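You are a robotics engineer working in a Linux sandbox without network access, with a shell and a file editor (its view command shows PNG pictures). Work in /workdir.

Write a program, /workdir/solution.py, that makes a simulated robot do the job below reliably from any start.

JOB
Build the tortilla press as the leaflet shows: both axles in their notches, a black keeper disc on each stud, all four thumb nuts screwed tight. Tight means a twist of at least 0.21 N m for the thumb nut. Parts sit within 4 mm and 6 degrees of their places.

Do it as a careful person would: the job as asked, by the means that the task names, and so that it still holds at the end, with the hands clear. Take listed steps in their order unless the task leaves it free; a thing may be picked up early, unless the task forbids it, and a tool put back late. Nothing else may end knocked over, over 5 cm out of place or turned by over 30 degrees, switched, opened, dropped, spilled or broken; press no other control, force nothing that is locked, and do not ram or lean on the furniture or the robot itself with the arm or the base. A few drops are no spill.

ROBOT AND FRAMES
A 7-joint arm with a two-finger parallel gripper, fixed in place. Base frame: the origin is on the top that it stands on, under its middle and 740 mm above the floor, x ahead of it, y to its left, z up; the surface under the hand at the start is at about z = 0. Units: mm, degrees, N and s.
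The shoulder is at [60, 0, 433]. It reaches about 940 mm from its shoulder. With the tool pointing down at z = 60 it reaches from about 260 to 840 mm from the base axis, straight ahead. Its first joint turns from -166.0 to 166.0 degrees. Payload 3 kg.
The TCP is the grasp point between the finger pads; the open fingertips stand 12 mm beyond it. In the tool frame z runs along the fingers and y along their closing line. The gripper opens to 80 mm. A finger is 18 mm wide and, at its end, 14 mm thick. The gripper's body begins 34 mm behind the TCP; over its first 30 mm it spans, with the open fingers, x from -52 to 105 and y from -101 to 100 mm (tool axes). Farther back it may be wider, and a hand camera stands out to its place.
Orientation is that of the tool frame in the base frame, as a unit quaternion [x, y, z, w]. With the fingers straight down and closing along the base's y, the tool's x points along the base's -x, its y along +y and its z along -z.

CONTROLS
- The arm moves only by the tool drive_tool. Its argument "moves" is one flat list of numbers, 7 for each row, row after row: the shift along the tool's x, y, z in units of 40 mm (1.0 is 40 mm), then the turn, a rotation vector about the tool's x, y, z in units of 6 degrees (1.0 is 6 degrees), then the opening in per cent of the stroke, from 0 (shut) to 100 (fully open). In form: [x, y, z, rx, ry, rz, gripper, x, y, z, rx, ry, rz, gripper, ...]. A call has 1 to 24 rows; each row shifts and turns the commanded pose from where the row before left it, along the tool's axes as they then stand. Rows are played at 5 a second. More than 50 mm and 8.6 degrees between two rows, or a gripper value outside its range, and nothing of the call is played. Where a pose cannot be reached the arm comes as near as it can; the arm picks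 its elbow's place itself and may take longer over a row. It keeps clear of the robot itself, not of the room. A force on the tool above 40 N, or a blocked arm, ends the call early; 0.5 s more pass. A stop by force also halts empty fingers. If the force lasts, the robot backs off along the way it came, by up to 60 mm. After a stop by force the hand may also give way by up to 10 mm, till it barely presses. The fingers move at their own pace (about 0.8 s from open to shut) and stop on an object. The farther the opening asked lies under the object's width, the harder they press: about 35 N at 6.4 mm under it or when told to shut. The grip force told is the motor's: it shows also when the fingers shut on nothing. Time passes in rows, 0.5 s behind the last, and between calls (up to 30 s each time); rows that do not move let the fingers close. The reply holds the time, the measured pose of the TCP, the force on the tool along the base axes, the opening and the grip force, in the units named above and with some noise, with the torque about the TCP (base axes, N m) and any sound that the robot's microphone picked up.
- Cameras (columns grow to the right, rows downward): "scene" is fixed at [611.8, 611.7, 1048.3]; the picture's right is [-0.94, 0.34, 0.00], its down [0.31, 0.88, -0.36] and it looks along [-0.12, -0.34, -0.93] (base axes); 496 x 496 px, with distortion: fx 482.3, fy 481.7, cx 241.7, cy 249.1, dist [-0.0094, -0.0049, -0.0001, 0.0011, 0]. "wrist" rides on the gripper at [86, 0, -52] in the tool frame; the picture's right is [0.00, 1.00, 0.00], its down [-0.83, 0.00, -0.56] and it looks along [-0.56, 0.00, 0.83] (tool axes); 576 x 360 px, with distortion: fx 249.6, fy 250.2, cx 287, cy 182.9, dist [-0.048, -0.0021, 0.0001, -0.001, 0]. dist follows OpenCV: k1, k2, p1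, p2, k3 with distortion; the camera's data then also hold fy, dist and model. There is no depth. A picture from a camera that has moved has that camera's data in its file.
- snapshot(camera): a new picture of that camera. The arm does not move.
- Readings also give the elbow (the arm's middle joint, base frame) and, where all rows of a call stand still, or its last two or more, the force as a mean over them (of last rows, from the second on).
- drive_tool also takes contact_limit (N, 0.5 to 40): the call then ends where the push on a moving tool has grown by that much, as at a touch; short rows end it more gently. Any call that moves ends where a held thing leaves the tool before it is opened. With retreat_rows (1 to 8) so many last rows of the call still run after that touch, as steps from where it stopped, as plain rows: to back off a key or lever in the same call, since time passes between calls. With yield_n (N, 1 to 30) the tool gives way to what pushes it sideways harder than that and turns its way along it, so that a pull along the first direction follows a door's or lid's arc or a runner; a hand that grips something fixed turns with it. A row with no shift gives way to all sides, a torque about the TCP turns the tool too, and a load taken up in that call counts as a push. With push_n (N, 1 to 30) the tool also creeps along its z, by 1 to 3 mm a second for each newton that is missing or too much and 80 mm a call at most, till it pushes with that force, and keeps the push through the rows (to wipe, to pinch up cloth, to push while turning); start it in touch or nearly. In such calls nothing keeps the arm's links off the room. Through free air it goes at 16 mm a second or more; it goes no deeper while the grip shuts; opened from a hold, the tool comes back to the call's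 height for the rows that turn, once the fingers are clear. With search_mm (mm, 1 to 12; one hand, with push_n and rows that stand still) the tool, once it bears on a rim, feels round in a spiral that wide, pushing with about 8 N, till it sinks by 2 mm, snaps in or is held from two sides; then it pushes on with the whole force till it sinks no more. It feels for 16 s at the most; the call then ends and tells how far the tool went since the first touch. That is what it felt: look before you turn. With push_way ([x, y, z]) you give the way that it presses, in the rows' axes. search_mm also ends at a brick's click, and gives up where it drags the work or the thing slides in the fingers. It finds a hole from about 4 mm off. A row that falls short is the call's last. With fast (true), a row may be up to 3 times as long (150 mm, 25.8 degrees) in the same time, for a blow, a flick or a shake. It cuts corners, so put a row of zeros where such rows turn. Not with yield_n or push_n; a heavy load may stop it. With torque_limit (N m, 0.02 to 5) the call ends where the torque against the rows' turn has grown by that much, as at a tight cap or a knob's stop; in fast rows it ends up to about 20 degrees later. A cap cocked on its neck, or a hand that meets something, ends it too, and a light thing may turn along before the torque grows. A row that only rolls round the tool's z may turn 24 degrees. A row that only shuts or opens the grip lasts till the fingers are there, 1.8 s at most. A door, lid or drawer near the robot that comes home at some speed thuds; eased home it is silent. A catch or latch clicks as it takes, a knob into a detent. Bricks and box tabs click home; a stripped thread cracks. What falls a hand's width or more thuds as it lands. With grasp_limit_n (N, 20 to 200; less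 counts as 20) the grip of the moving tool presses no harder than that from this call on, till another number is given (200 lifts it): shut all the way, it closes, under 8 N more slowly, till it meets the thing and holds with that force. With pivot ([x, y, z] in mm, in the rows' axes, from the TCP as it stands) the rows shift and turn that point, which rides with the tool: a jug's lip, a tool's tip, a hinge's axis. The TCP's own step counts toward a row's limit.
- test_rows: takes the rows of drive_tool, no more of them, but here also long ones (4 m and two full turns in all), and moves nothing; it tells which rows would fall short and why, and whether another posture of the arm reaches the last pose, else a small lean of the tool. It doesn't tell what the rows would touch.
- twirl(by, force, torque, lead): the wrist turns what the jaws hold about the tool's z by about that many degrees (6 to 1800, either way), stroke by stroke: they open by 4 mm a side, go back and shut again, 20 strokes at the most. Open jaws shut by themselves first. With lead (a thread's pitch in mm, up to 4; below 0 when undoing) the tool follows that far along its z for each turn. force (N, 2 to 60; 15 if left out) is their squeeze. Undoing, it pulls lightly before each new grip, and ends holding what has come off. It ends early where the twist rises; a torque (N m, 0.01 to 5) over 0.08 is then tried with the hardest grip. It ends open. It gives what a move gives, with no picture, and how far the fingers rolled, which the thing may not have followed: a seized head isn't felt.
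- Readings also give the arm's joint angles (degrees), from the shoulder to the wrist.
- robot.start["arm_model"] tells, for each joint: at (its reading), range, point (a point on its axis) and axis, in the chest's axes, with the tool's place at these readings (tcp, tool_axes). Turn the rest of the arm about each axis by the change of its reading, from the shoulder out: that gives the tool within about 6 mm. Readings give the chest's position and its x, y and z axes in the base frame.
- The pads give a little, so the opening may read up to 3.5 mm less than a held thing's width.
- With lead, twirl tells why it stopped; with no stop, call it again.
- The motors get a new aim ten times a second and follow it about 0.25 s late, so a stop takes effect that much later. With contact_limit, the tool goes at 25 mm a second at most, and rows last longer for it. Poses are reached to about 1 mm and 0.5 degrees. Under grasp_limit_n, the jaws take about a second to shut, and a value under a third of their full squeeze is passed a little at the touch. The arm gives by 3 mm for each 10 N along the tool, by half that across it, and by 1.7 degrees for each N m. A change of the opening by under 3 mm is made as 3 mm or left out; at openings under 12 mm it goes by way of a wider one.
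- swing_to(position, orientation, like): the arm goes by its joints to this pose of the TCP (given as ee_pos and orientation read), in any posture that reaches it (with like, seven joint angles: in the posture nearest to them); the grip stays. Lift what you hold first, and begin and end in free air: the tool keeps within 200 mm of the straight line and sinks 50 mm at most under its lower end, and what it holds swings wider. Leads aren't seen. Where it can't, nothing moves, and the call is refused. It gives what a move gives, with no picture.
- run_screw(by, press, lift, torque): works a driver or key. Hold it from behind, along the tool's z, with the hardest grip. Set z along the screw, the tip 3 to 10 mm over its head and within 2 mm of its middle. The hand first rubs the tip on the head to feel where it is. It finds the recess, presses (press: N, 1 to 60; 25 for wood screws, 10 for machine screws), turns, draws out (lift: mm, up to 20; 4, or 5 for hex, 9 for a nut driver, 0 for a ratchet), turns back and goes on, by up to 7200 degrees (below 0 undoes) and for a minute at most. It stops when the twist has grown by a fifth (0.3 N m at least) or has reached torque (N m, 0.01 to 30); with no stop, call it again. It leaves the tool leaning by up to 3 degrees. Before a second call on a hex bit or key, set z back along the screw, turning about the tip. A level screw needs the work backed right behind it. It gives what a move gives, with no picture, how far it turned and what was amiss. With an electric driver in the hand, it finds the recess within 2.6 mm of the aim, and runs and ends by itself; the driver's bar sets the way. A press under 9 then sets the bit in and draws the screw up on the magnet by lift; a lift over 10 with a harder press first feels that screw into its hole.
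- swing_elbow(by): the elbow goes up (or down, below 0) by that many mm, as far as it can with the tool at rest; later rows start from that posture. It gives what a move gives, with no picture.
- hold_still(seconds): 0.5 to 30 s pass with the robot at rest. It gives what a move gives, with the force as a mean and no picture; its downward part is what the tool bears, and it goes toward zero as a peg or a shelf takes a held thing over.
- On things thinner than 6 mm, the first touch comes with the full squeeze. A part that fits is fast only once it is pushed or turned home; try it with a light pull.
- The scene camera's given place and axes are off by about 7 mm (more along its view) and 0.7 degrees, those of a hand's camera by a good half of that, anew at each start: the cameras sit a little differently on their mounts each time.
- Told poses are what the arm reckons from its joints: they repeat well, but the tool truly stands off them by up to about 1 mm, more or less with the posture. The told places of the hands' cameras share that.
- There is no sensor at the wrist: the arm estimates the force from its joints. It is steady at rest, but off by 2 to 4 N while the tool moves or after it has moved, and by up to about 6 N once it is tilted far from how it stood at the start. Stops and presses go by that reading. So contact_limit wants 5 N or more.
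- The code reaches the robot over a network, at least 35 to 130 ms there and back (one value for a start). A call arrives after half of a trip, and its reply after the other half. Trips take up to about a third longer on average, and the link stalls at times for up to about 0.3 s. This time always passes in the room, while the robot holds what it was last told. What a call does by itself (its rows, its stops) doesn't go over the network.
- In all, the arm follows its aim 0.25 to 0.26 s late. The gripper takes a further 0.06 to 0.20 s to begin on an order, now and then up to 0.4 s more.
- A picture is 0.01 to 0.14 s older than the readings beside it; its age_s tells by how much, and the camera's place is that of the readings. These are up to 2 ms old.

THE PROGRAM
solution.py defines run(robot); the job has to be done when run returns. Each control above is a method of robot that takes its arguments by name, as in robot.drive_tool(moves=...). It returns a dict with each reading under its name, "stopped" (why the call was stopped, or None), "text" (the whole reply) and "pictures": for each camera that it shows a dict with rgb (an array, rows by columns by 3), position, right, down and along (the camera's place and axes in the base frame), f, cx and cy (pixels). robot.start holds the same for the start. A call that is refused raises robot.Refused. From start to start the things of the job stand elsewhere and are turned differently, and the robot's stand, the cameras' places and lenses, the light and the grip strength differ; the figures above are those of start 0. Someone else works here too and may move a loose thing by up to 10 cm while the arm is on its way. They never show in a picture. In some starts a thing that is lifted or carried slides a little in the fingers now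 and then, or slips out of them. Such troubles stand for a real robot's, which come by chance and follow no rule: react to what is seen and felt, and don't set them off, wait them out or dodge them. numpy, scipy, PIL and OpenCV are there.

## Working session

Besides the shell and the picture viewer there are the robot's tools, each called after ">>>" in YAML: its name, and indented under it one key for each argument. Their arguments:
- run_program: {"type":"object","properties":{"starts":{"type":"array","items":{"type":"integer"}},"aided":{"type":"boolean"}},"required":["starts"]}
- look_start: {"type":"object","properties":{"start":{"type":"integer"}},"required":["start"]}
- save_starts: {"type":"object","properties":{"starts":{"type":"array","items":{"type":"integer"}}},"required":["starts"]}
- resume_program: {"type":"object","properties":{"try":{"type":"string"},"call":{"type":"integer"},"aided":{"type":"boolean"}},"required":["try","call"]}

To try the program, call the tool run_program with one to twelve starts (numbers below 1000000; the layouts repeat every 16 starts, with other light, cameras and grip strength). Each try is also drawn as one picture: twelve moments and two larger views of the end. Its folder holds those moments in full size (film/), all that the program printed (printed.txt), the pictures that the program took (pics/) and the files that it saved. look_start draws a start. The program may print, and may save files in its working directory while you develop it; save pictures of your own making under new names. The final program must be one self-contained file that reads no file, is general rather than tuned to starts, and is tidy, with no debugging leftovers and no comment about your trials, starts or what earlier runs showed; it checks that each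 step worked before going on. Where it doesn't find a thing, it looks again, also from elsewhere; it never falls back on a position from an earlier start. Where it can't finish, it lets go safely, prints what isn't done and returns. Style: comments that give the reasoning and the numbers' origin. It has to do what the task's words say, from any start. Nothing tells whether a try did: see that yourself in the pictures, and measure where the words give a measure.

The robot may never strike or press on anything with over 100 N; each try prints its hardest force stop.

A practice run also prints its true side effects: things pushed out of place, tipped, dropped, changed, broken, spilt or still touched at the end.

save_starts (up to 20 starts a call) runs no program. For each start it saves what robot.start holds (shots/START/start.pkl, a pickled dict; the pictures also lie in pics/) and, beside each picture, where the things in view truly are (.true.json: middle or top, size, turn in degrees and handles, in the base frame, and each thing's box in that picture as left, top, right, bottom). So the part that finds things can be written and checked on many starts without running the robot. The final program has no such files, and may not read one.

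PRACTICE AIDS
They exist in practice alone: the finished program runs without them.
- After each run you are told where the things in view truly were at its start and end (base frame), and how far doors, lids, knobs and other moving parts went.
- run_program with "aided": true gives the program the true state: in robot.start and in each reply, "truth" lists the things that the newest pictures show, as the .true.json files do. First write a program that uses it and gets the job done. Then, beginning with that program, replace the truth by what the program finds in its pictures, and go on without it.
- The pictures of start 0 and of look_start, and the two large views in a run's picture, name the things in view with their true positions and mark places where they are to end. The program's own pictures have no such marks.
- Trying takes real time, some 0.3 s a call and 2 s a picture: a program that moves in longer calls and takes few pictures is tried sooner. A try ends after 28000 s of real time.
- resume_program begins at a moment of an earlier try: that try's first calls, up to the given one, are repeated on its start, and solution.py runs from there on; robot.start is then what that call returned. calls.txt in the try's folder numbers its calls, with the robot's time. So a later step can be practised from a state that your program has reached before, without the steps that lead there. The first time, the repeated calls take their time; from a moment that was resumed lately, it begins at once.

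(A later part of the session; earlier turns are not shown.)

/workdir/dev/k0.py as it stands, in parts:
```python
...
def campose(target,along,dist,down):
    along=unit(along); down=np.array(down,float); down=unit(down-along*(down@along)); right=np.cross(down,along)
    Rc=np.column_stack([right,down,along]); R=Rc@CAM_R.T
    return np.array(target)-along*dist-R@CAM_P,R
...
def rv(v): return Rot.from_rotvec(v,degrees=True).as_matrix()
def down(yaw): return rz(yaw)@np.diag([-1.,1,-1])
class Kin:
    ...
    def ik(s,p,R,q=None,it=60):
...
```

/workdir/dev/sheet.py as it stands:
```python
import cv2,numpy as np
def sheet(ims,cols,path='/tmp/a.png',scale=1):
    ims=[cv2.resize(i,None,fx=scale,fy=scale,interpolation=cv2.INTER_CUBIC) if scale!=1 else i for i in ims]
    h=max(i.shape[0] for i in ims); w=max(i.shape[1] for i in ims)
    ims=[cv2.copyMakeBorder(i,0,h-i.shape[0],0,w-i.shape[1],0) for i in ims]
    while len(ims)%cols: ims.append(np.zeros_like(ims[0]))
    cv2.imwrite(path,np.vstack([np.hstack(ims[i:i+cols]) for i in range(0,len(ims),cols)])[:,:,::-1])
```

View /tmp/a.png

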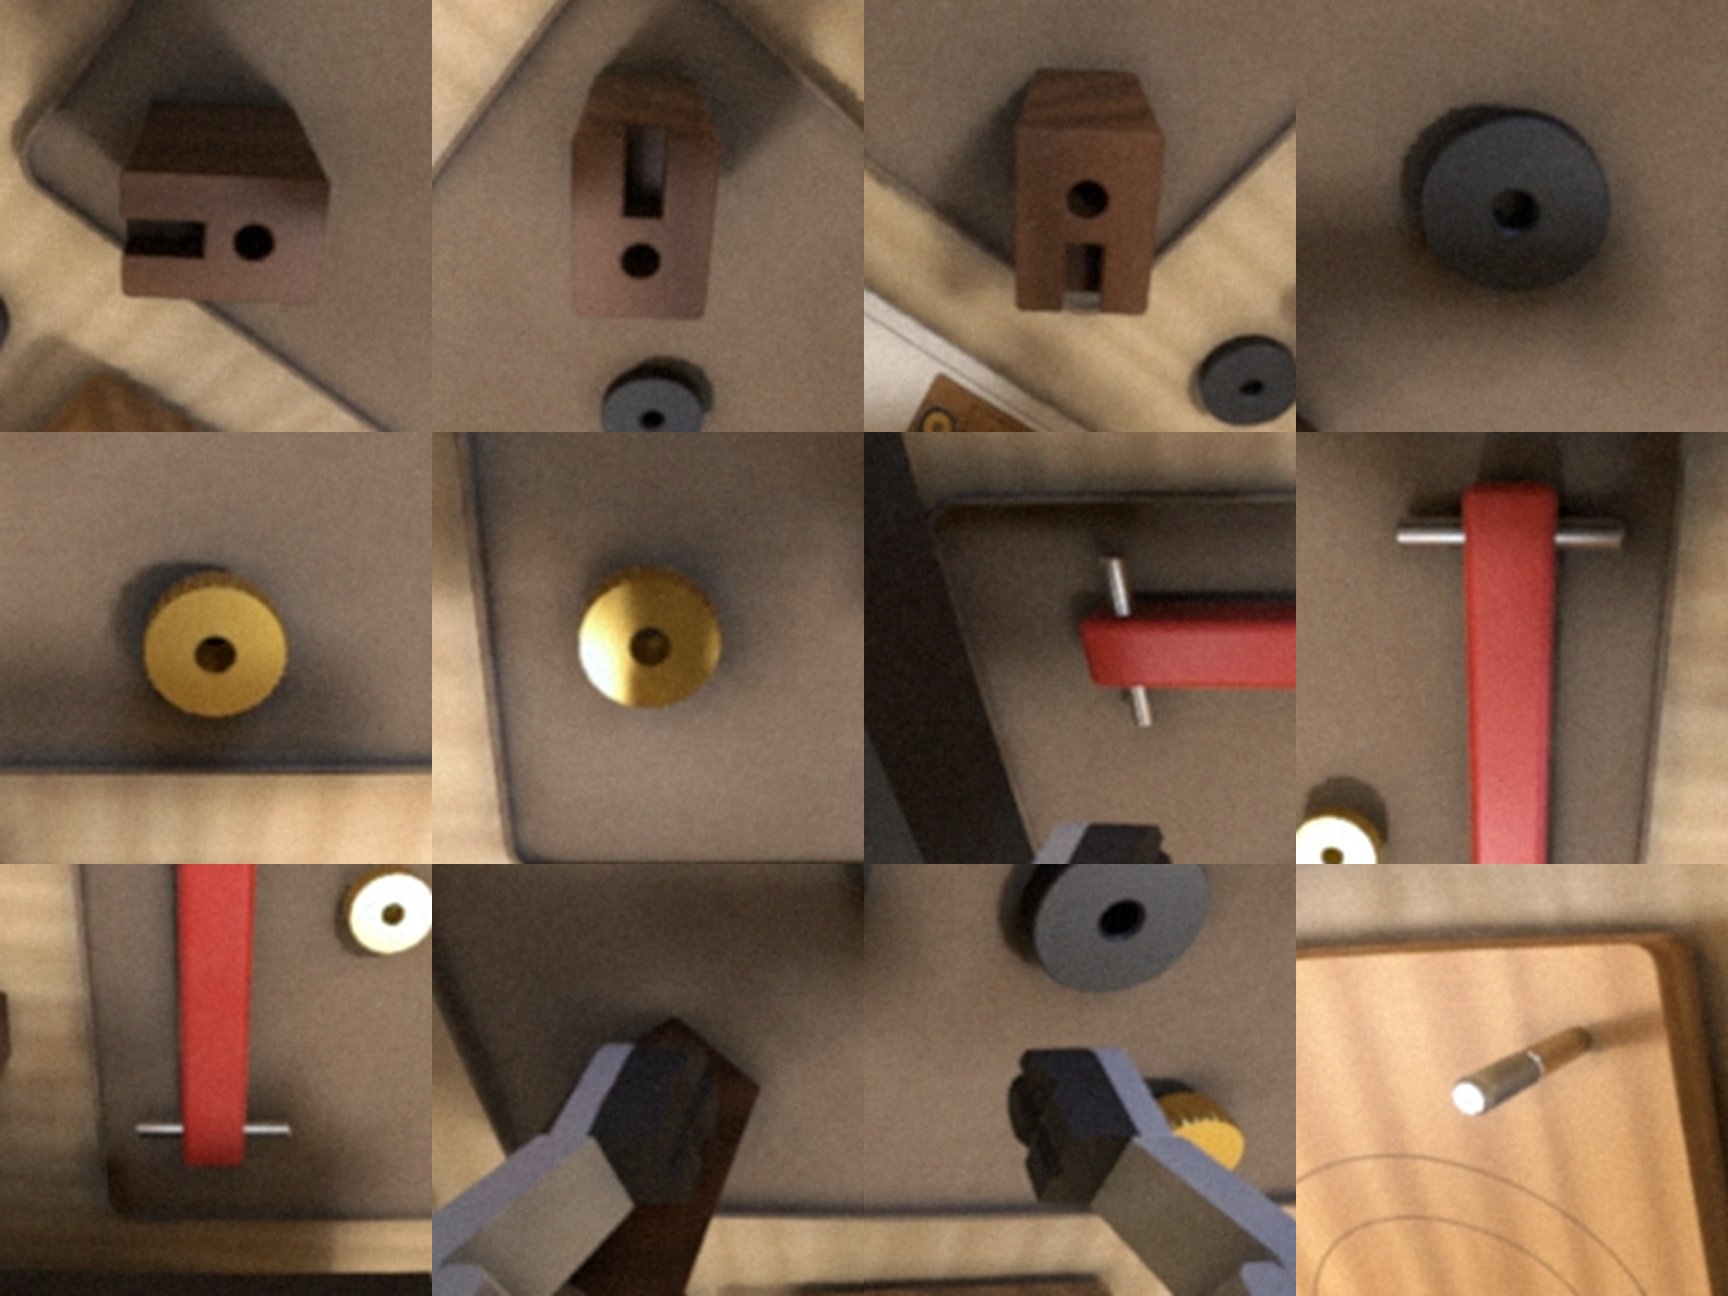

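```bash
cd /workdir; cat > dev/v0.py <<'EOF'
import numpy as np, cv2
from scipy.spatial.transform import Rotation as Rot
def T_of(R=np.eye(3),p=(0,0,0)):
    T=np.eye(4); T[:3,:3]=R; T[:3,3]=p; return T
def twist(v): return T_of(Rot.from_rotvec(v[3:],degrees=True).as_matrix(),v[:3])
def flat(x,y,z,yaw): return twist([x,y,z,0,0,yaw])
def apply(T,P): return P@T[:3,:3].T+T[:3,3]
class View:
    def __init__(s,pic,mount=None):
        s.rgb=pic['rgb']; s.img=cv2.GaussianBlur(s.rgb.astype(np.float32),(0,0),0.6)
        s.f=np.array([pic['f'],pic['fy']]); s.c=np.array([pic['cx'],pic['cy']]); s.dist=np.array(pic['dist'])
        R=Rot.from_matrix(np.column_stack([pic['right'],pic['down'],pic['along']])).as_matrix()
        s.told=T_of(R,pic['position']); s.T=s.told.copy() if mount is None else s.told@twist(mount)
    def project(s,P,T=None):
        T=s.T if T is None else T
        Q=(P-T[:3,3])@T[:3,:3]; z=np.maximum(Q[...,2],1.); x=Q[...,0]/z; y=Q[...,1]/z
        r2=np.minimum(x*x+y*y,3.); k1,k2,p1,p2,k3=s.dist; g=1+r2*(k1+r2*(k2+r2*k3))
        return np.stack([x*g+2*p1*x*y+p2*(r2+2*x*x),y*g+p1*(r2+2*y*y)+2*p2*x*y],-1)*s.f+s.c
    def ground(s,uv,z):
        K=np.array([[s.f[0],0,s.c[0]],[0,s.f[1],s.c[1]],[0,0,1]])
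        n=cv2.undistortPoints(np.array(uv,float).reshape(-1,1,2),K,s.dist).reshape(-1,2)
        d=np.c_[n,np.ones(len(n))]@s.T[:3,:3].T
        return s.T[:3,3]+d*((z-s.T[2,3])/d[:,2])[:,None]
    def plan(s,T,z,hx,hy,res):
        X,Y=np.meshgrid(np.arange(-hx,hx,res),-np.arange(-hy,hy,res))
        uv=s.project(apply(T,np.stack([X,Y,np.full_like(X,z)],-1))).astype(np.float32)
        return cv2.remap(s.rgb,uv[...,0],uv[...,1],cv2.INTER_CUBIC)
EOF
cat > /tmp/t.py <<'EOF'
import sys; sys.path.insert(0,'dev')
from sheet import *; from v0 import *; import pickle
log=pickle.load(open('runs/004_start12/log.pkl','rb'))
V=[View(l[2]['pictures']['wrist']) for l in log]
def grid(im,hx,hy,res,step=20):
    im=im.copy()
    for x in range(-hx//step*step,hx+1,step):
        for y in range(-hy//step*step,hy+1,step):
            cv2.circle(im,(int((x+hx)/res),int((hy-y)/res)),2 if x and y else 3,(0,0,255),-1)
    return im
ims=[]
for i in (0,1,2):
    ims.append(grid(V[i].plan(flat(493,332,0,-179),26,140,100,0.5),140,100,0.5))
for i in (16,17,18):
    ims.append(grid(V[i].plan(flat(825,357,0,93),24,140,100,0.5),140,100,0.5))
for i in (10,15):
    ims.append(grid(V[i].plan(flat(517,186,0,-13),26,140,100,0.5),140,100,0.5))
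ims.append(grid(V[26].plan(flat(70,328,0,-90),26,140,100,0.5),140,100,0.5))
sheet(ims,3)
EOF
python3 /tmp/t.py
```

```text
(no output)
```

View /tmp/a.png

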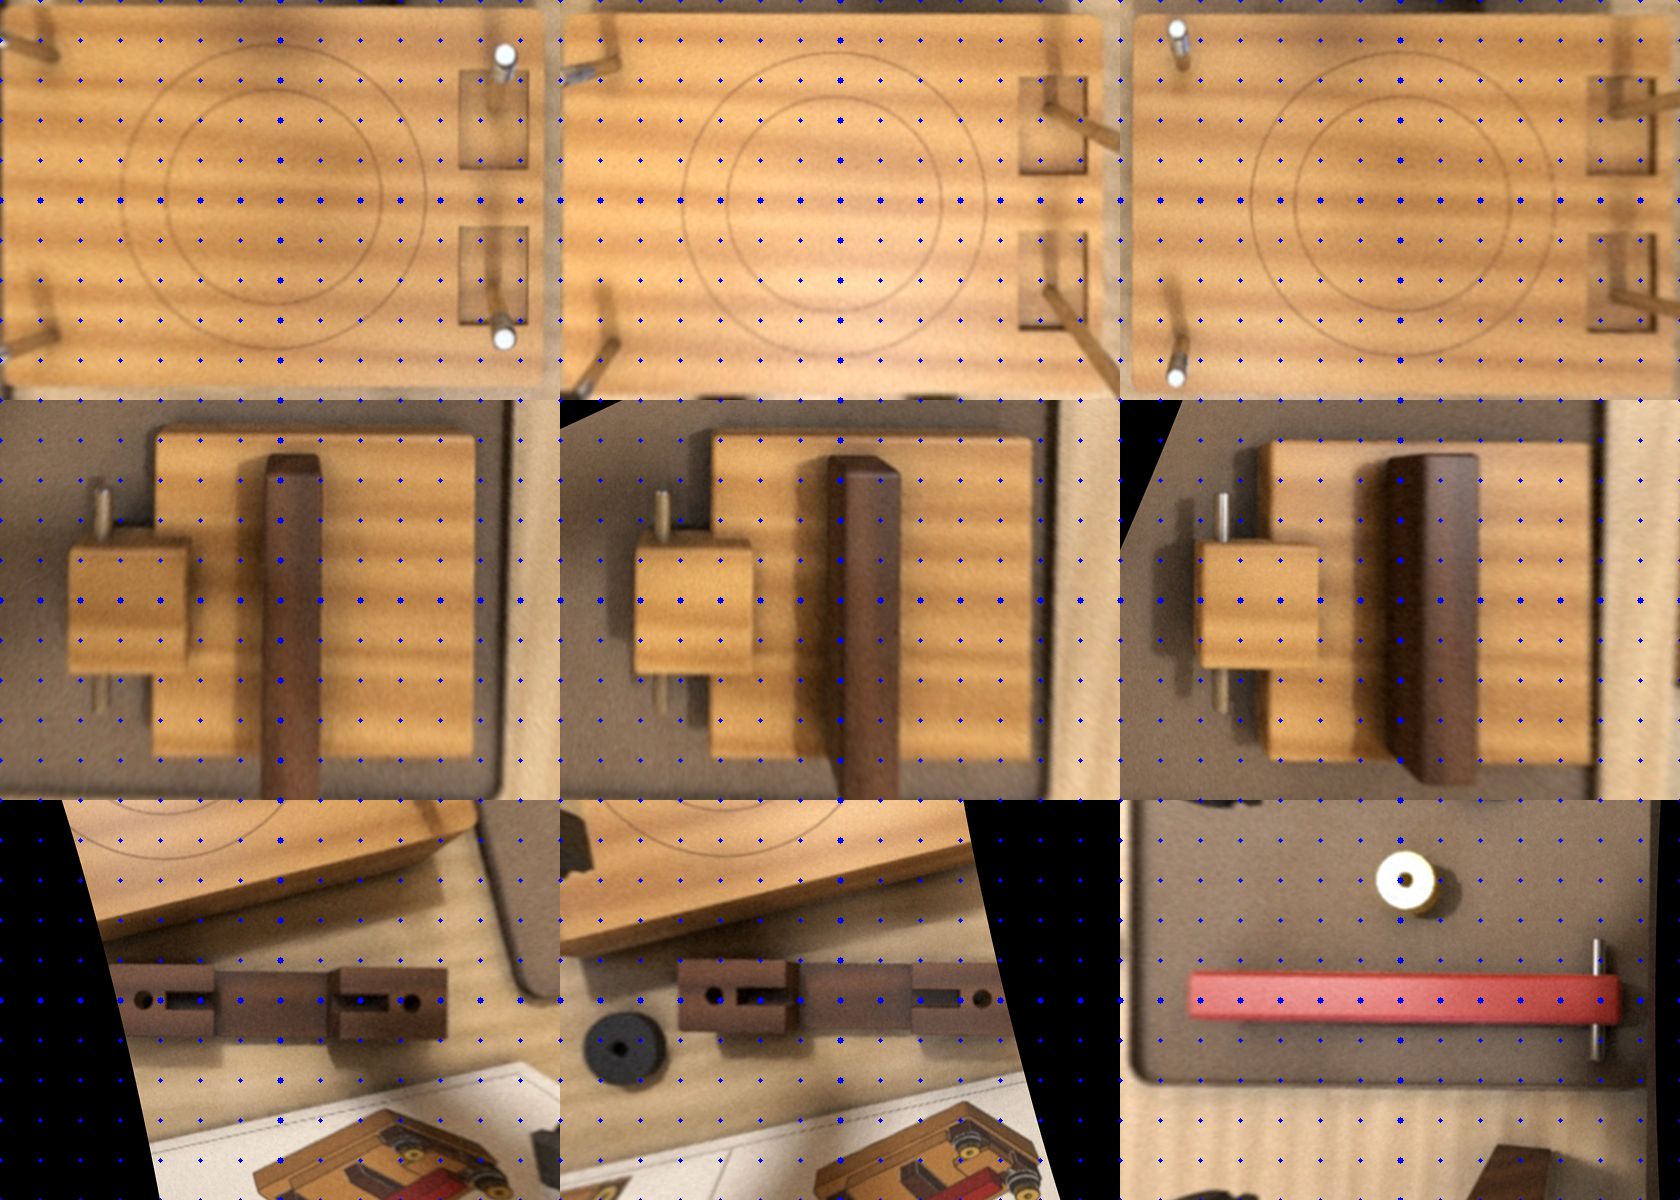

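```bash
cd /workdir; cat > dev/v1.py <<'EOF'
from v0 import *
from scipy.spatial import cKDTree
STEP,LINE=0,1
class Shape:
    def __init__(s,n=None):
        s.P=np.zeros((0,3)); s.D=np.zeros((0,3)); s.kind=np.zeros(0,int); s.rad=np.zeros(0); s.eid=np.zeros(0,int); s.boxes=[]; s.counts=[]; s.n=n; s.drums=[]
    def _n(s,n):
        if s.n is not None: n=s.n[len(s.counts)]
        s.counts.append(n); return n
    def _add(s,P,D,kind=STEP,rad=0.):
        n=len(P); s.P=np.r_[s.P,P]; s.D=np.r_[s.D,D]; s.kind=np.r_[s.kind,[kind]*n]; s.rad=np.r_[s.rad,[rad]*n]; s.eid=np.r_[s.eid,[len(s.counts)]*n]
    def line(s,a,b,trim=2.,gap=2.,kind=STEP,rad=0.):
        a,b=np.array(a,float),np.array(b,float); L=np.linalg.norm(b-a); d=(b-a)/L
        n=s._n(max(2,int((L-2*trim)/gap)+1)); s._add(a+np.linspace(trim,L-trim,n)[:,None]*d,np.tile(d,(n,1)),kind,rad)
    def path(s,pts,z,**k):
        for a,b in zip(pts,pts[1:]): s.line([*a,z],[*b,z],**k)
    def rect(s,x0,x1,y0,y1,z,**k): s.path([(x0,y0),(x1,y0),(x1,y1),(x0,y1),(x0,y0)],z,**k)
    def ring(s,x,y,z,r,gap=1.2,kind=STEP):
        n=s._n(int(2*np.pi*r/gap)); a=np.arange(n)*2*np.pi/n
        s._add(np.c_[x+r*np.cos(a),y+r*np.sin(a),np.full(n,z)],np.c_[-np.sin(a),np.cos(a),np.zeros(n)],kind)
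    def rod(s,a,b,r,**k):
        s.line(a,b,rad=r,**k); s.line(a,b,rad=-r,**k); s.box(*np.c_[np.minimum(a,b)-r*(np.array(a)==b)*.7,np.maximum(a,b)+r*(np.array(a)==b)*.7].ravel())
    def box(s,x0,x1,y0,y1,z0,z1): s.boxes.append([[min(x0,x1),min(y0,y1),z0],[max(x0,x1),max(y0,y1),z1]])
    def points(s,eye):
        side=np.cross(s.D,s.P-eye); side/=np.linalg.norm(side,axis=1)[:,None]+1e-9
        return s.P+side*s.rad[:,None]
def hidden(P,eye,boxes,margin):
    B=np.array(boxes,float); d=eye-P; d=np.where(abs(d)<1e-6,1e-6,d)
    a=(B[:,None,0]-margin-P)/d; b=(B[:,None,1]+margin-P)/d
    t0=np.minimum(a,b).max(2); t1=np.maximum(a,b).min(2)
    return ((t1>np.maximum(t0,0))&(t0<1)).any(0)
def finger_mask(gap):
    m=np.zeros((360,576),np.uint8); k=(80-gap)/2
    for sg in (-1,1):
        pts=np.array([(92-2.35*k,250),(140-2.35*k,250),(175-2.9*k,290),(290-4*k,360),(150-4*k,360),(98-2.9*k,318)])
        cv2.fillPoly(m,[np.c_[287+sg*pts[:,0],pts[:,1]].astype(np.int32)],1)
    return m
def visible(view,shape,T,others=()):
    Ti=np.linalg.inv(T); eye=apply(Ti,view.T[:3,3]); P=shape.points(eye); W=apply(T,P)
    ok=~hidden(P,eye,shape.boxes,-0.4) if shape.boxes else np.ones(len(P),bool)
    for r,h in shape.drums:
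        ok&=(P[:,2]>h-.5)|(((eye-P)[:,:2]*P[:,:2]).sum(1)>0)
    for sh,To in others:
        Oi=np.linalg.inv(To); ok&=~hidden(apply(Oi,W),apply(Oi,view.T[:3,3]),sh.boxes,1.)
    uv=view.project(W); h,w=view.rgb.shape[:2]
    ok&=(uv>4).all(1)&(uv<[w-5,h-5]).all(1)&((W-view.T[:3,3])@view.T[:3,2]>20)
    if getattr(view,'mask',None) is not None:
        ij=np.clip(uv,0,[w-1,h-1]).astype(int); ok&=view.mask[ij[:,1],ij[:,0]]==0
    t=view.project(W+0.5*shape.D@T[:3,:3].T)-uv; L=np.linalg.norm(t,axis=1); t/=L[:,None]+1e-9
    i=np.flatnonzero(ok)
    if len(i)>1:
        pr=cKDTree(uv[i]).query_pairs(3.,output_type='ndarray'); a,b=i[pr[:,0]],i[pr[:,1]]
        bad=(shape.eid[a]!=shape.eid[b])&(abs((t[a]*t[b]).sum(1))>.9)
        ok[a[bad]]=ok[b[bad]]=False
    i=np.flatnonzero(ok)
    return i,P[i],uv[i],t[i]
def edge_profile(view,uv,t,kind,reach):
    n=np.c_[-t[:,1],t[:,0]]; s=np.arange(-reach-2,reach+2.01,.5)
    g=(uv[:,None,None]+s[None,:,None,None]*n[:,None,None]+np.array([-1.,0,1])[None,None,:,None]*t[:,None,None]).astype(np.float32)
    I=cv2.remap(view.img,g[...,0].reshape(len(uv),-1),g[...,1].reshape(len(uv),-1),cv2.INTER_CUBIC,borderMode=cv2.BORDER_REPLICATE).reshape(len(uv),len(s),3,3).mean(2)
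    step=np.linalg.norm(I[:,6:-2]-I[:,2:-6],axis=2)
    line=np.maximum((I[:,8:]+I[:,:-8])/2-I[:,4:-4],0).sum(2)
    return s[4:-4],n,np.where(kind[:,None]==LINE,line,step)
def find_edges(view,uv,t,kind,reach):
    s,n,G=edge_profile(view,uv,t,kind,reach)
    peak=(G[:,1:-1]>=G[:,:-2])&(G[:,1:-1]>G[:,2:])
    k=np.argmax(peak*G[:,1:-1]*np.exp(-(s[1:-1]/reach)**2),1)+1; r=np.arange(len(uv))
    a,b,c=G[r,k-1],G[r,k],G[r,k+1]
    off=s[k]+.25*(a-c)/np.minimum(a-2*b+c,-1e-6)*peak.any(1)
    return uv+n*off[:,None],n,np.clip((b-6)/20,0,1)*peak.any(1)
def draw(view,shape,T,scale=2,others=(),im=None):
    if im is None: im=cv2.resize(view.rgb,None,fx=scale,fy=scale,interpolation=cv2.INTER_CUBIC)
    i,P,uv,t=visible(view,shape,T,others)
    for u in uv: cv2.circle(im,tuple(np.round((u+.5)*scale-.5).astype(int)),0,(0,255,255),-1)
    return im
EOF
cat > dev/dims.py <<'EOF'
import sys; sys.path.insert(0,'/workdir/dev')
from v1 import *; from sheet import *; import pickle
from scipy.optimize import least_squares
def base(d,n=None):
    s=Shape(n); H=d['H']; s.rect(-d['a'],d['a'],-d['b'],d['b'],H,trim=9,gap=4); s.box(-d['a'],d['a'],-d['b'],d['b'],0,H)
    for r in (d['r1'],d['r2']): s.ring(d['rx'],0,H,r,gap=4,kind=LINE)
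    for g in (-1,1):
        s.rect(d['px0'],d['px1'],g*d['py0'],g*d['py1'],H,trim=3)
        s.rod([d['tx'],g*d['ty'],H+3],[d['tx'],g*d['ty'],d['tz']-2],d['sr']); s.ring(d['tx'],g*d['ty'],d['tz'],d['tr'])
        s.rod([d['sx'],g*d['sy'],H+3],[d['sx'],g*d['sy'],d['sz']-2],d['sr']); s.ring(d['sx'],g*d['sy'],d['sz'],d['tr'])
    return s
def yoke(d,n=None):
    s=Shape(n); a,b,H=d['a'],d['b'],d['H']
    for g in (-1,1):
        s.path([(d['nw'],g*d['y0']),(a,g*d['y0']),(a,g*b),(-a,g*b),(-a,g*d['y0']),(-d['nw'],g*d['y0']),(-d['nw'],g*d['ny']),(d['nw'],g*d['ny']),(d['nw'],g*d['y0'])],H,trim=1.5)
        s.ring(0,g*d['hy'],H,d['hr']); s.box(-a,a,g*d['y0'],g*b,0,H); s.line([g*a,-d['y0'],d['h']],[g*a,d['y0'],d['h']])
    s.rect(-a,a,-b,b,0,trim=3); s.box(-a,a,-b,b,0,d['h']); return s
def post(d,n=None):
    s=Shape(n); a,b,H=d['a'],d['b'],d['H']
    s.path([(d['nw'],-b),(a,-b),(a,b),(-a,b),(-a,-b),(-d['nw'],-b),(-d['nw'],d['ny']),(d['nw'],d['ny']),(d['nw'],-b)],H,trim=1.5)
    s.ring(0,d['hy'],H,d['hr']); s.box(-a,a,-b,b,0,H); s.rect(-a,a,-b,b,0,trim=3)
    for x in (-a,a):
        for y in (-b,b): s.line([x,y,0],[x,y,H],gap=4)
    return s
def plate(d,n=None):
    s=Shape(n); b=d['b']; H=d['H']
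    s.rect(d['x0'],d['x1'],-b,b,H,trim=6,gap=3); s.rect(d['x0'],d['x1'],-b,b,0,trim=6,gap=3); s.box(d['x0'],d['x1'],-b,b,0,H)
    s.rect(d['b0'],d['b1'],-d['by'],d['by'],d['bz'],trim=4,gap=3); s.rect(d['b0'],d['b1'],-d['by'],d['by'],H,trim=4,gap=3); s.box(d['b0'],d['b1'],-d['by'],d['by'],H,d['bz'])
    s.rect(d['t0'],d['t1'],-d['ty'],d['ty'],d['tz'],trim=4); s.box(d['t0'],d['t1'],-d['ty'],d['ty'],12,d['tz'])
    for g in (-1,1): s.rod([d['ax'],g*d['ty'],d['az']],[d['ax'],g*d['ay'],d['az']],d['ar']); s.line([d['ax']-2.5,g*d['ay'],d['az']],[d['ax']+2.5,g*d['ay'],d['az']],trim=.5)
    return s
def lever(d,n=None):
    s=Shape(n); a,b,H=d['a'],d['b'],d['H']
    s.rect(-a,a,-b,b,H,trim=4,gap=3); s.rect(-a,a,-b,b,0,trim=4,gap=3); s.box(-a,a,-b,b,0,H)
    for g in (-1,1): s.rod([d['ax'],g*b,d['az']],[d['ax'],g*d['ay'],d['az']],d['ar'])
    return s
def drum(d,n=None):
    s=Shape(n); s.ring(0,0,d['H'],d['r']); s.ring(0,0,0,d['r']); s.ring(0,0,d['H'],d['hr']); s.drums.append((d['r'],d['H'])); return s
OBJ=[('base',base,dict(H=40,a=128,b=90,r1=72,r2=51,rx=-1,px0=86,px1=119,py0=14,py1=61,tx=102,ty=44,tz=117,sr=3.8,tr=3.3,sx=-106,sy=67,sz=85),[493,332,0,-179],range(16),['a']),
('yoke',yoke,dict(a=18,b=84,H=26,y0=32,nw=4,ny=56,hy=67,hr=4.7,h=12),[517,186,0,-103],[0,1,2,3,10,11,12,13,14,15],['H']),
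('post',post,dict(a=16,b=23,H=64,nw=4,ny=-3,hy=7,hr=4.5),[272,217,4,38],[22,23,24,1,5],['H']),
('plate',plate,dict(b=80,H=20,x0=-62,x1=98,b0=-6,b1=20,by=72,bz=44,t0=-98,t1=-45,ty=30,tz=32,ax=-87,az=22,ay=54,ar=3),[825,357,4,93],range(16,22),['x1','bz']),
('lever',lever,dict(a=108,b=12,H=22,ax=97,az=11,ay=31.5,ar=3),[70,328,4,-90],range(25,29),[]),
('disc',drum,dict(H=9,r=20,hr=4.7),[200,296,4,0],[29,30,31],['H']),
('nut',drum,dict(H=15,r=15,hr=4),[282,409,4,0],[32,33,34],['H'])]
if __name__=='__main__':
    log=pickle.load(open('runs/004_start12/log.pkl','rb'))
    V=[View(l[2]['pictures']['wrist']) for l in log]
    for v in V: v.mask=finger_mask(80)
    mount=np.zeros(6); res={}
    for name,fn,d,pose,vs,fixed in OBJ:
        d={k:float(v) for k,v in d.items()}; cnt=fn(d).counts; keys=[k for k in d if k not in fixed]; pose=np.array(pose,float)
        if name=='post':
            best=[]
            for dy in (0,180):
                T=flat(*(pose+[0,0,0,dy])); sc=0
                for v in vs[:3]:
                    i,P,uv,t=visible(V[v],fn(d),T); sc+=find_edges(V[v],uv,t,fn(d).kind[i],3)[2].mean()
                best.append(sc)
            print(best); pose[3]+=180*np.argmax(best)
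        d0=dict(d); pose0=pose.copy()
        for reach in (6,5,4,3,3,2,2,1.5,1.5):
            sh=fn(d,cnt); T=flat(*pose); obs=[]
            for v in vs:
                i,P,uv,t=visible(V[v],sh,T)
                if len(i): obs.append((V[v],i)+find_edges(V[v],uv,t,sh.kind[i],reach))
            def f(x):
                dd=dict(d); dd.update(zip(keys,x[10:])); sh=fn(dd,cnt); T=flat(*x[6:10]); Ti=np.linalg.inv(T); out=[]
                for v,i,q,n,w in obs:
                    Tc=v.told@twist(x[:6] if name=='base' else mount)
                    out.append(((v.project(apply(T,sh.points(apply(Ti,Tc[:3,3]))[i]),Tc)-q)*n).sum(1)*np.sqrt(w))
                return np.concatenate(out+[x[:6]*.01,(x[10:]-[d0[k] for k in keys])*.2,[(x[8]-pose0[2])*(30 if name in('base','plate','lever') else .5),(x[9]-pose0[3])*.01]])
            r=least_squares(f,np.r_[mount,pose,[d[k] for k in keys]],loss='cauchy',f_scale=reach/4,max_nfev=6)
            pose=r.x[6:10]; d.update(zip(keys,r.x[10:]))
            if name=='base':
                mount=r.x[:6]
                for v in V: v.T=v.told@twist(mount)
        print(name,'pose',np.round(pose,2),'mad',np.median(abs(r.fun[r.fun!=0])).round(3),{k:round(float(v),1) for k,v in d.items()}); res[name]=(d,pose)
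    print(mount); pickle.dump((mount,res),open('dev/dims.pkl','wb'))
EOF
time python3 dev/dims.py
cat > /tmp/t.py <<'EOF'
import sys; sys.path.insert(0,'dev')
from dims import *
mount,res=pickle.load(open('dev/dims.pkl','rb'))
log=pickle.load(open('runs/004_start12/log.pkl','rb'))
V=[View(l[2]['pictures']['wrist'],mount) for l in log]
F={o[0]:o[1] for o in OBJ}; ims=[]
for name,i in (('base',4),('base',8),('yoke',12),('post',22),('plate',20),('plate',17)):
    V[i].mask=finger_mask(80)
    ims.append(draw(V[i],F[name](res[name][0]),flat(*res[name][1]),2)[60:660,130:1030])
sheet(ims,2)
EOF
python3 /tmp/t.py
```

```text
base pose [ 4.9423e+02  3.3204e+02  4.0000e-02 -1.7860e+02] mad 0.186 {'H': 37.5, 'a': 128.0, 'b': 90.0, 'r1': 71.7, 'r2': 50.8, 'rx': 0.0, 'px0': 87.1, 'px1': 120.8, 'py0': 13.2, 'py1': 60.8, 'tx': 104.2, 'ty': 44.0, 'tz': 118.4, 'sr': 3.7, 'tr': 2.9, 'sx': -104.0, 'sy': 66.1, 'sz': 84.6}
yoke pose [ 518.16  186.08    1.13 -103.12] mad 0.216 {'a': 17.9, 'b': 83.8, 'H': 26.0, 'y0': 31.2, 'nw': 4.5, 'ny': 55.1, 'hy': 66.1, 'hr': 4.4, 'h': 8.1}
[np.float32(2.1575217), np.float32(1.9601021)]
post pose [273.02 217.17   4.96  37.68] mad 0.316 {'a': 15.8, 'b': 22.3, 'H': 64.0, 'nw': 4.5, 'ny': -3.5, 'hy': 7.5, 'hr': 4.5}
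plate pose [825.7  356.87   4.21  93.19] mad 0.278 {'b': 79.8, 'H': 20.0, 'x0': -60.9, 'x1': 98.0, 'b0': -3.9, 'b1': 19.8, 'by': 71.3, 'bz': 44.0, 't0': -97.6, 't1': -42.6, 'ty': 29.4, 'tz': 29.6, 'ax': -85.2, 'az': 23.3, 'ay': 53.3, 'ar': 2.1}
lever pose [ 70.66 327.97   8.12 -89.99] mad 0.189 {'a': 106.8, 'b': 12.1, 'H': 17.1, 'ax': 97.7, 'az': 5.0, 'ay': 31.5, 'ar': 2.2}
disc pose [200.78 296.72   4.86  -0.55] mad 0.331 {'H': 9.0, 'r': 19.8, 'hr': 5.2}
nut pose [2.8273e+02 4.0950e+02 5.5400e+00 2.2000e-01] mad 0.155 {'H': 15.0, 'r': 14.3, 'hr': 4.2}
[-1.26787125  3.30207338  2.72217267  0.19834039  0.62845752 -0.37049733]
real	0m12.906s
user	0m21.862s
sys	0m0.277s
```

View /tmp/a.png

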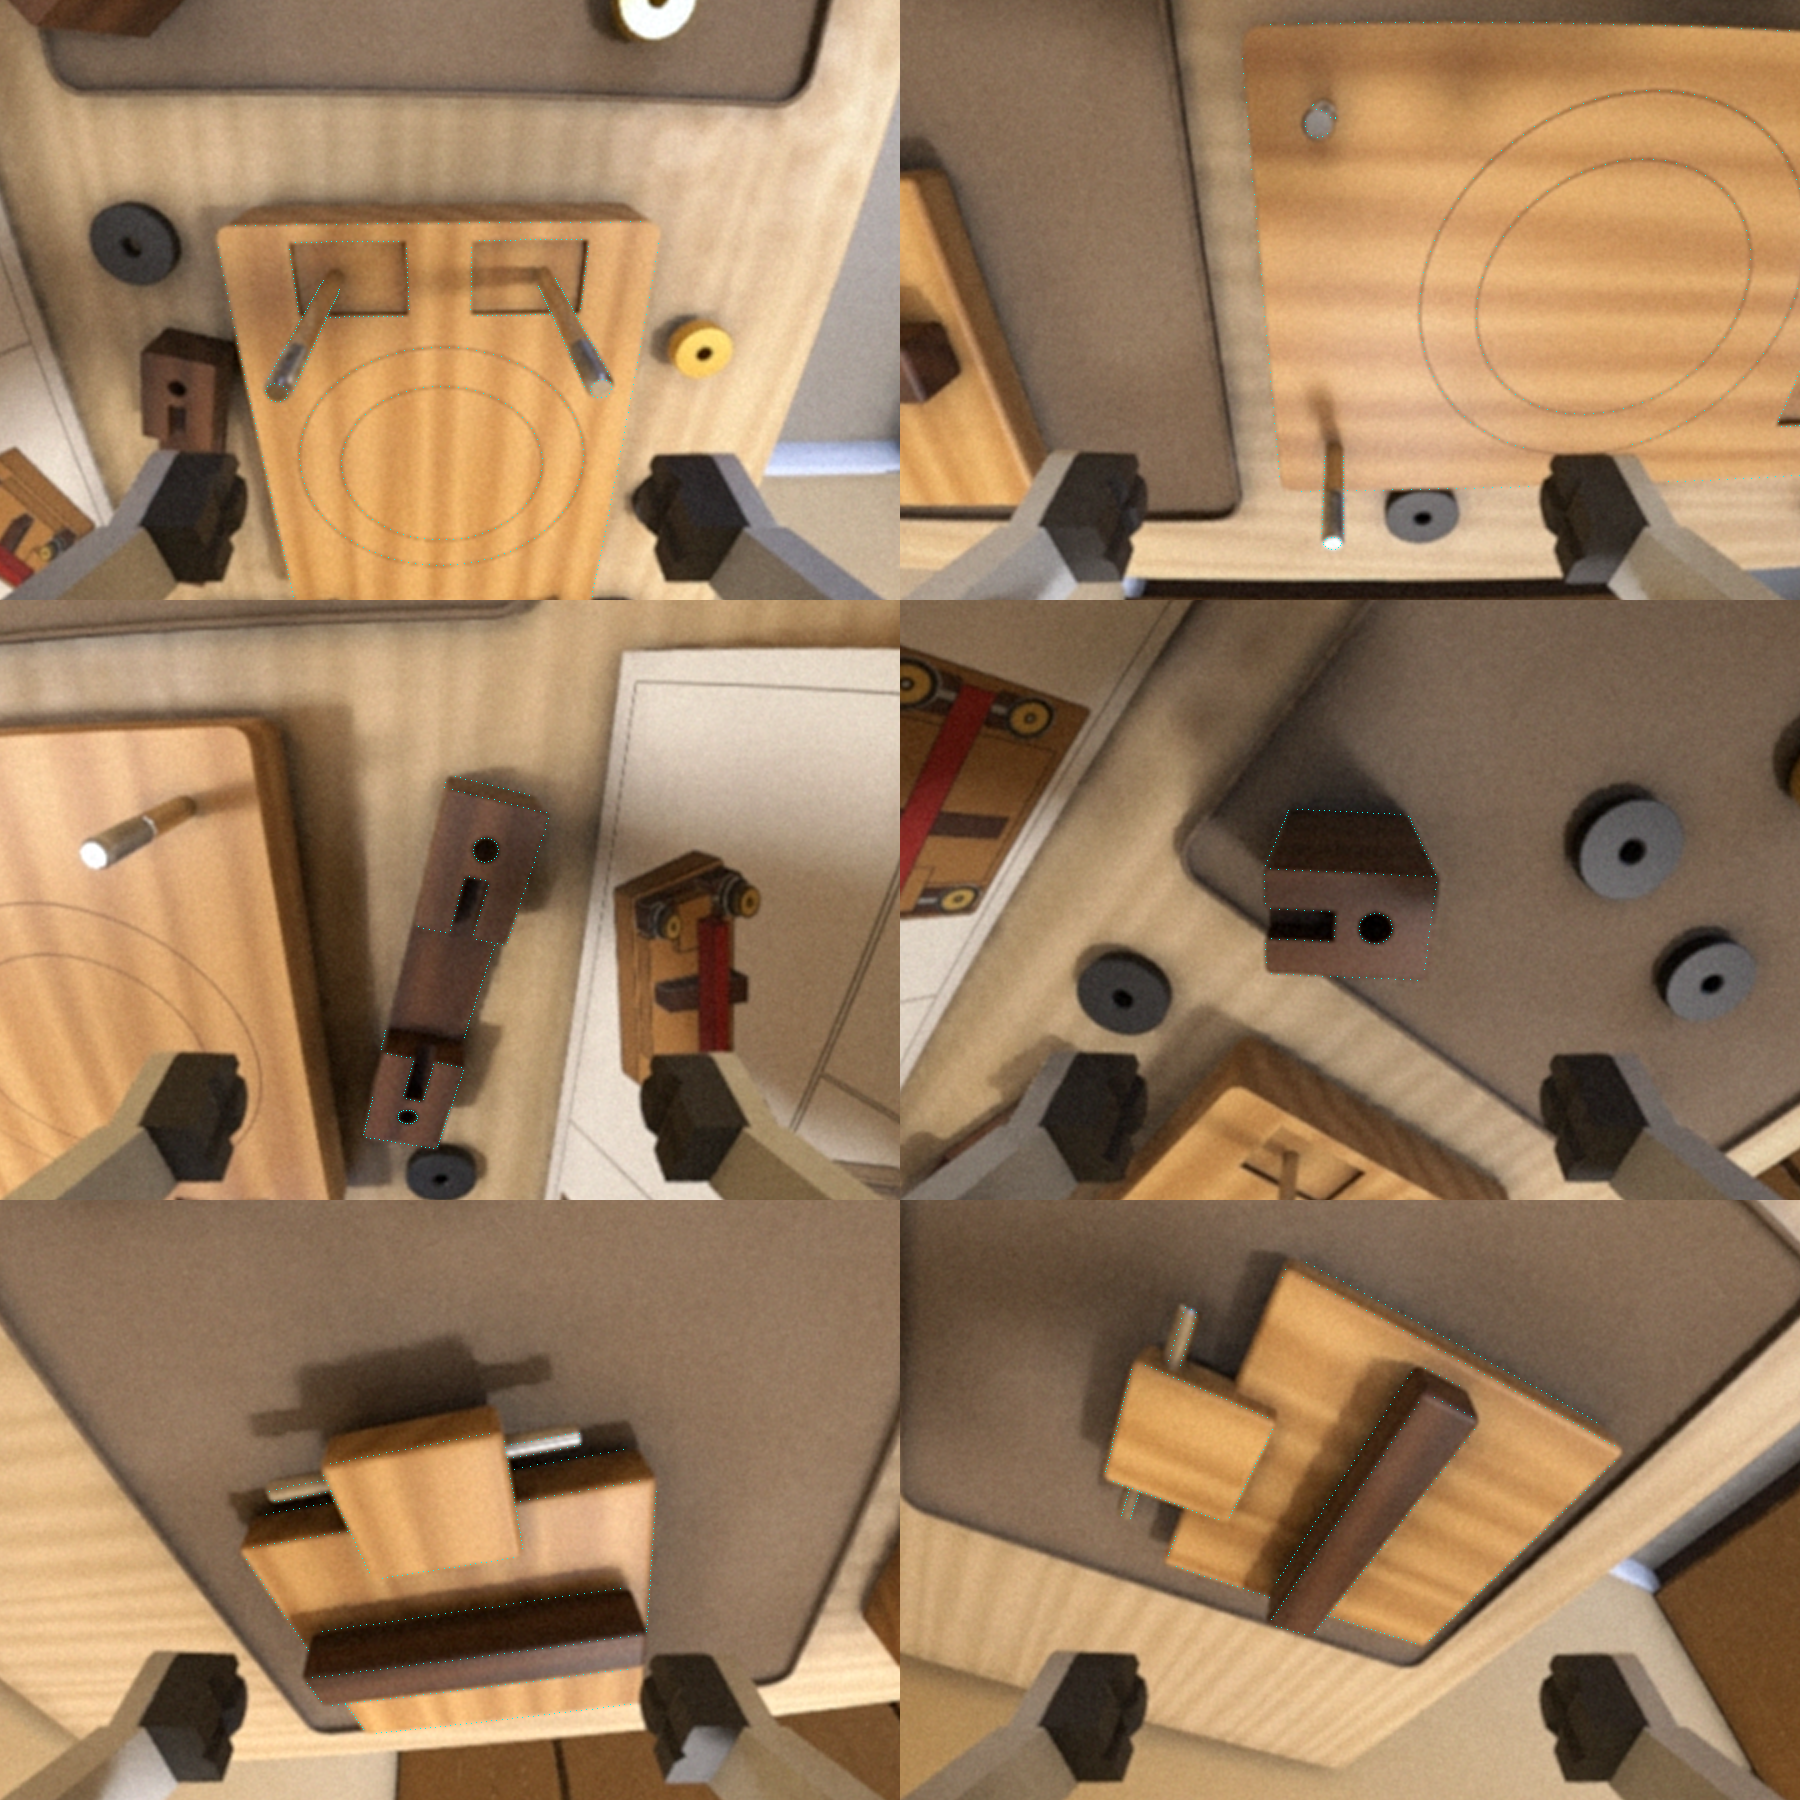

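```bash
cd /workdir; cat > dev/e2.py <<'EOF'
def pose(r): return np.array(r['ee_pos']),Rot.from_quat(r['orientation']).as_matrix()
def run(robot):
    K=Kin(robot.start); S={'r':robot.start}; log=[]
    def line(p,R,g=100,z=0):
        p0,R0=pose(S['r']); w=Rot.from_matrix(R0.T@R).as_rotvec(degrees=True)
        n=int(max(np.linalg.norm(p-p0)/40,np.linalg.norm(w)/7))+1; rows=[]
        for i in range(n):
            Ri=R0@rv(w*i/n); rows+=list(Ri.T@(p-p0)/n/40)+list(w/n/6)+[g]
        rows+=[0,0,0,0,0,0,g]*z
        for i in range(0,n+z,24): S['r']=robot.drive_tool(moves=[float(x) for x in rows[7*i:7*i+168]])
        p1,R1=pose(S['r']); print('line',np.round(p1-p,1),np.round(Rot.from_matrix(R1@R.T).as_rotvec(degrees=True),2),S['r']['stopped'],S['r']['force'])
    def go(p,R):
        q,e=K.ik(p,R)
        try: S['r']=robot.swing_to(position=[float(x) for x in p],orientation=[float(x) for x in Rot.from_matrix(R).as_quat()],like=[float(x) for x in q])
        except robot.Refused as e: print('refused',e); return
    def snap(c): S['r']=robot.hold_still(seconds=0.5); log.append((c,S['r'],robot.snapshot(camera=c)))
    c=robot.start['pictures']['scene']; p=c['position']+c['along']*480
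    print(p)
    for yaw in (55,145,-35):
        go(p,rv(-c['right']*20)@down(yaw)); snap('scene')
    for t,a,d,dn in (([150,130,90],[-.2,-.3,-1],300,[0,-1,0]),([190,0,90],[-.5,0,-1],300,[-1,0,0]),([0,150,90],[0,-.5,-1],300,[0,-1,0]),([380,50,100],[0,-.3,-1],420,[0,-1,0]),([380,50,100],[0.3,-.2,-1],420,[1,0,0])):
        go(*campose(t,a,d,dn)); snap('wrist')
    p=np.array([450,330,250.]); go(p,down(0))
    print('repeat')
    for i in range(4): line(p,down(0))
    print('small')
    for d in ([.3,0,0],[.3,0,0],[0,.3,0],[0,-.3,0],[0,0,-.5],[2,0,0],[-2,0,0],[0,0,-20],[0,0,20],[0,0,0],[0,0,0]):
        p0=pose(S['r'])[0]; S['r']=robot.drive_tool(moves=[-d[0]/40,d[1]/40,-d[2]/40,0,0,0,100]); p1=pose(S['r'])[0]; S['r']=robot.hold_still(seconds=1); print(d,np.round(p1-p0,1),np.round(pose(S['r'])[0]-p0,1),S['r']['force'])
    print('long')
    for d in ([100,0,0],[0,100,0],[0,0,-60],[-100,-50,50]):
        line(p+d,down(20),z=2); line(p+d,down(20)); line(p+d,down(20))
    print(robot.test_rows(moves=[-20,0,0,0,0,0,100]))
    print(robot.test_rows(moves=[1,0,0,0,0,0,100]))
    pickle.dump(log,open('log.pkl','wb'))
EOF
cat dev/k0.py dev/e2.py > solution.py
```

```text
(no output)
```

>>> run_program:
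  starts: [13]

```text
start 13: the program ran to its end; ended at 78 s after 65 calls; force stops 0; side effects: none; picture: runs/005_start13/film.png
truly, at the start (base frame, mm): press base middle [431.0, 337.0, 59.0], turned -175.0 degrees; hinge yoke middle [792.0, 226.0, 17.0], turned -108.0 degrees; top plate middle [785.0, 362.0, 26.0], turned -178.0 degrees; lever post middle [234.0, 359.0, 36.0], turned -95.0 degrees; lever post middle [219.0, 438.0, 36.0], turned 119.0 degrees; press lever middle [19.0, 318.0, 15.0], turned -90.0 degrees; keeper disc middle [235.0, 237.0, 9.0], turned -37.0 degrees; keeper disc middle [150.0, 286.0, 9.0], turned -180.0 degrees; keeper disc middle [410.0, 481.0, 5.0], turned -124.0 degrees; keeper disc middle [149.0, 358.0, 9.0], turned -180.0 degrees; thumb nut middle [326.0, 493.0, 8.0], turned -33.0 degrees; thumb nut middle [420.0, 196.0, 8.0], turned 76.0 degrees; thumb nut middle [116.0, 455.0, 12.0], turned 168.0 degrees; thumb nut middle [79.0, 321.0, 12.0], turned -180.0 degrees; small parts tray middle [119.0, 316.0, 5.0], turned -180.0 degrees
truly, at the end (base frame, mm): press base middle [431.0, 337.0, 59.0], turned -175.0 degrees; hinge yoke middle [792.0, 226.0, 17.0], turned -108.0 degrees; top plate middle [785.0, 362.0, 26.0], turned -178.0 degrees; lever post middle [234.0, 359.0, 36.0], turned -95.0 degrees; lever post middle [219.0, 438.0, 36.0], turned 119.0 degrees; press lever middle [19.0, 318.0, 15.0], turned -90.0 degrees; keeper disc middle [235.0, 237.0, 9.0], turned -37.0 degrees; keeper disc middle [150.0, 286.0, 9.0], turned -180.0 degrees; keeper disc middle [410.0, 481.0, 5.0], turned -124.0 degrees; keeper disc middle [149.0, 358.0, 9.0], turned -180.0 degrees; thumb nut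 middle [326.0, 493.0, 8.0], turned -33.0 degrees; thumb nut middle [420.0, 196.0, 8.0], turned 76.0 degrees; thumb nut middle [116.0, 455.0, 12.0], turned 168.0 degrees; thumb nut middle [79.0, 321.0, 12.0], turned -180.0 degrees; tortilla press leaflet middle [446.0, 7.0, 133.0], turned 172.0 degrees; small parts tray middle [119.0, 316.0, 5.0], turned -180.0 degrees
[ 18.216 515.224 342.884]
refused it found no way there; nothing moved
refused it found no way there; nothing moved
repeat
line [0.  0.1 0.2] [ 0.    0.11 -0.11] None [2.3, 0.2, -1.6]
line [ 0.7 -0.5 -0.8] [ 0.    0.11 -0.11] None [1.9, 0.5, -1.5]
line [-0.5  0.3  0.7] [ 0.11 -0.34  0.34] None [2.0, 0.4, -1.8]
line [ 0.4 -0.6 -0.7] [ 0.11 -0.34  0.34] None [2.2, 0.4, -1.4]
small
[0.3, 0, 0] [-0.1  0.1  0.2] [-0.1  0.1  0.2] [2.1, 0.4, -1.5]
[0.3, 0, 0] [0. 0. 0.] [0. 0. 0.] [2.2, 0.4, -1.4]
[0, 0.3, 0] [0. 0. 0.] [0. 0. 0.] [2.3, 0.4, -1.4]
[0, -0.3, 0] [0. 0. 0.] [0. 0. 0.] [2.2, 0.5, -1.4]
[0, 0, -0.5] [0. 0. 0.] [0. 0. 0.] [2.2, 0.3, -1.3]
[2, 0, 0] [2.4 0.  0. ] [2.3 0.  0. ] [1.4, 0.3, -1.7]
[-2, 0, 0] [-2.2  0.2 -0.2] [-2.1  0.2 -0.2] [2.8, 0.4, -1.9]
[0, 0, -20] [  0.1  -0.6 -20.4] [ -0.1  -0.5 -20.3] [0.0, 0.5, -1.2]
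[0, 0, 20] [ 0.  -0.1 20.4] [ 0.  -0.1 20.2] [1.6, 0.1, -1.6]
[0, 0, 0] [0. 0. 0.] [0. 0. 0.] [1.6, 0.1, -1.6]
[0, 0, 0] [0. 0. 0.] [0. 0. 0.] [1.7, 0.1, -1.6]
long
line [ 0.1  0.2 -0.8] [-0.13  0.09 -0.19] None [1.9, -1.0, -1.3]
line [0.  0.3 0.4] [-0.13  0.09 -0.19] None [2.0, -1.0, -1.3]
line [0.3 0.  0.4] [ 0.36 -0.05  0.28] None [2.8, -0.6, -2.1]
line [-0.2 -0.2 -0.5] [-0.23 -0.04  0.04] None [3.0, -0.5, -1.7]
line [-0.2 -0.3 -0.6] [-0.23 -0.04  0.04] None [3.0, -0.5, -1.8]
line [0.3 0.6 0.3] [0.45 0.08 0.04] None [3.0, -0.3, -1.9]
line [-0.3 -0.4  0.3] [-0.23 -0.04 -0.55] None [2.5, 1.6, -2.2]
line [-0.2 -0.4  0.3] [-0.23 -0.04  0.04] None [2.1, 1.6, -2.2]
line [ 0.3  0.1 -0.5] [0.43 0.19 0.04] None [1.8, 1.5, -1.4]
line [-0.6  0.1  0.3] [-0.09 -0.13  0.39] None [1.6, -0.4, -2.1]
line [-0.5  0.1  0.2] [-0.09 -0.13 -0.08] None [1.3, -0.9, -2.3]
line [ 0.5 -0.7 -0.7] [ 0.19  0.27 -0.08] None [1.2, -1.0, -1.4]
{'stopped': None, 'text': 'would fall short: row 1 (row 1: the arm is stretched; short by 382.0 mm and 0.0 degrees; no clear posture reaches the last pose from here)', 'would fall short': 'row 1 (row 1: the arm is stretched; short by 382.0 mm and 0.0 degrees; no clear posture reaches the last pose from here)', 'pictures': {}}
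{'stopped': None, 'text': 'every row is in reach', 'every row is in reach': '', 'pictures': {}}
```

```bash
cd /workdir; cat > /tmp/t.py <<'EOF'
import sys; sys.path.insert(0,'dev')
from v1 import *; from sheet import *; import pickle
log=pickle.load(open('runs/005_start13/log.pkl','rb'))
ims=[]
for c,r,s in log:
    v=View(s['pictures'][c]); im=v.rgb.copy()
    if c=='scene':
        T=T_of(Rot.from_quat(r['orientation']).as_matrix(),r['ee_pos'])
        im=cv2.resize(im,None,fx=1.2,fy=1.2,interpolation=cv2.INTER_CUBIC)
        for (x0,x1,y0,y1,z0,z1),col in (((-32,32,-101,101,-64,-34),(0,255,0)),((-52,105,-101,101,-34,-34),(255,0,0)),((-9,9,-54,54,12,12),(0,0,255))):
            for z in (z0,z1):
                uv=v.project(apply(T,np.array([[x0,y0,z],[x1,y0,z],[x1,y1,z],[x0,y1,z]],float)))
                cv2.polylines(im,[(uv*1.2).astype(np.int32)],True,col,1)
    else:
        for x in range(-100,301,50):
            for y in range(-200,201,50):
                u=v.project(np.array([x,y,100.])); cv2.circle(im,tuple(u.astype(int)),3 if x==0 or y==0 else 1,(0,255,0),-1)
    ims.append(im)
sheet(ims,3)
EOF
python3 /tmp/t.py
```

```text
(no output)
```

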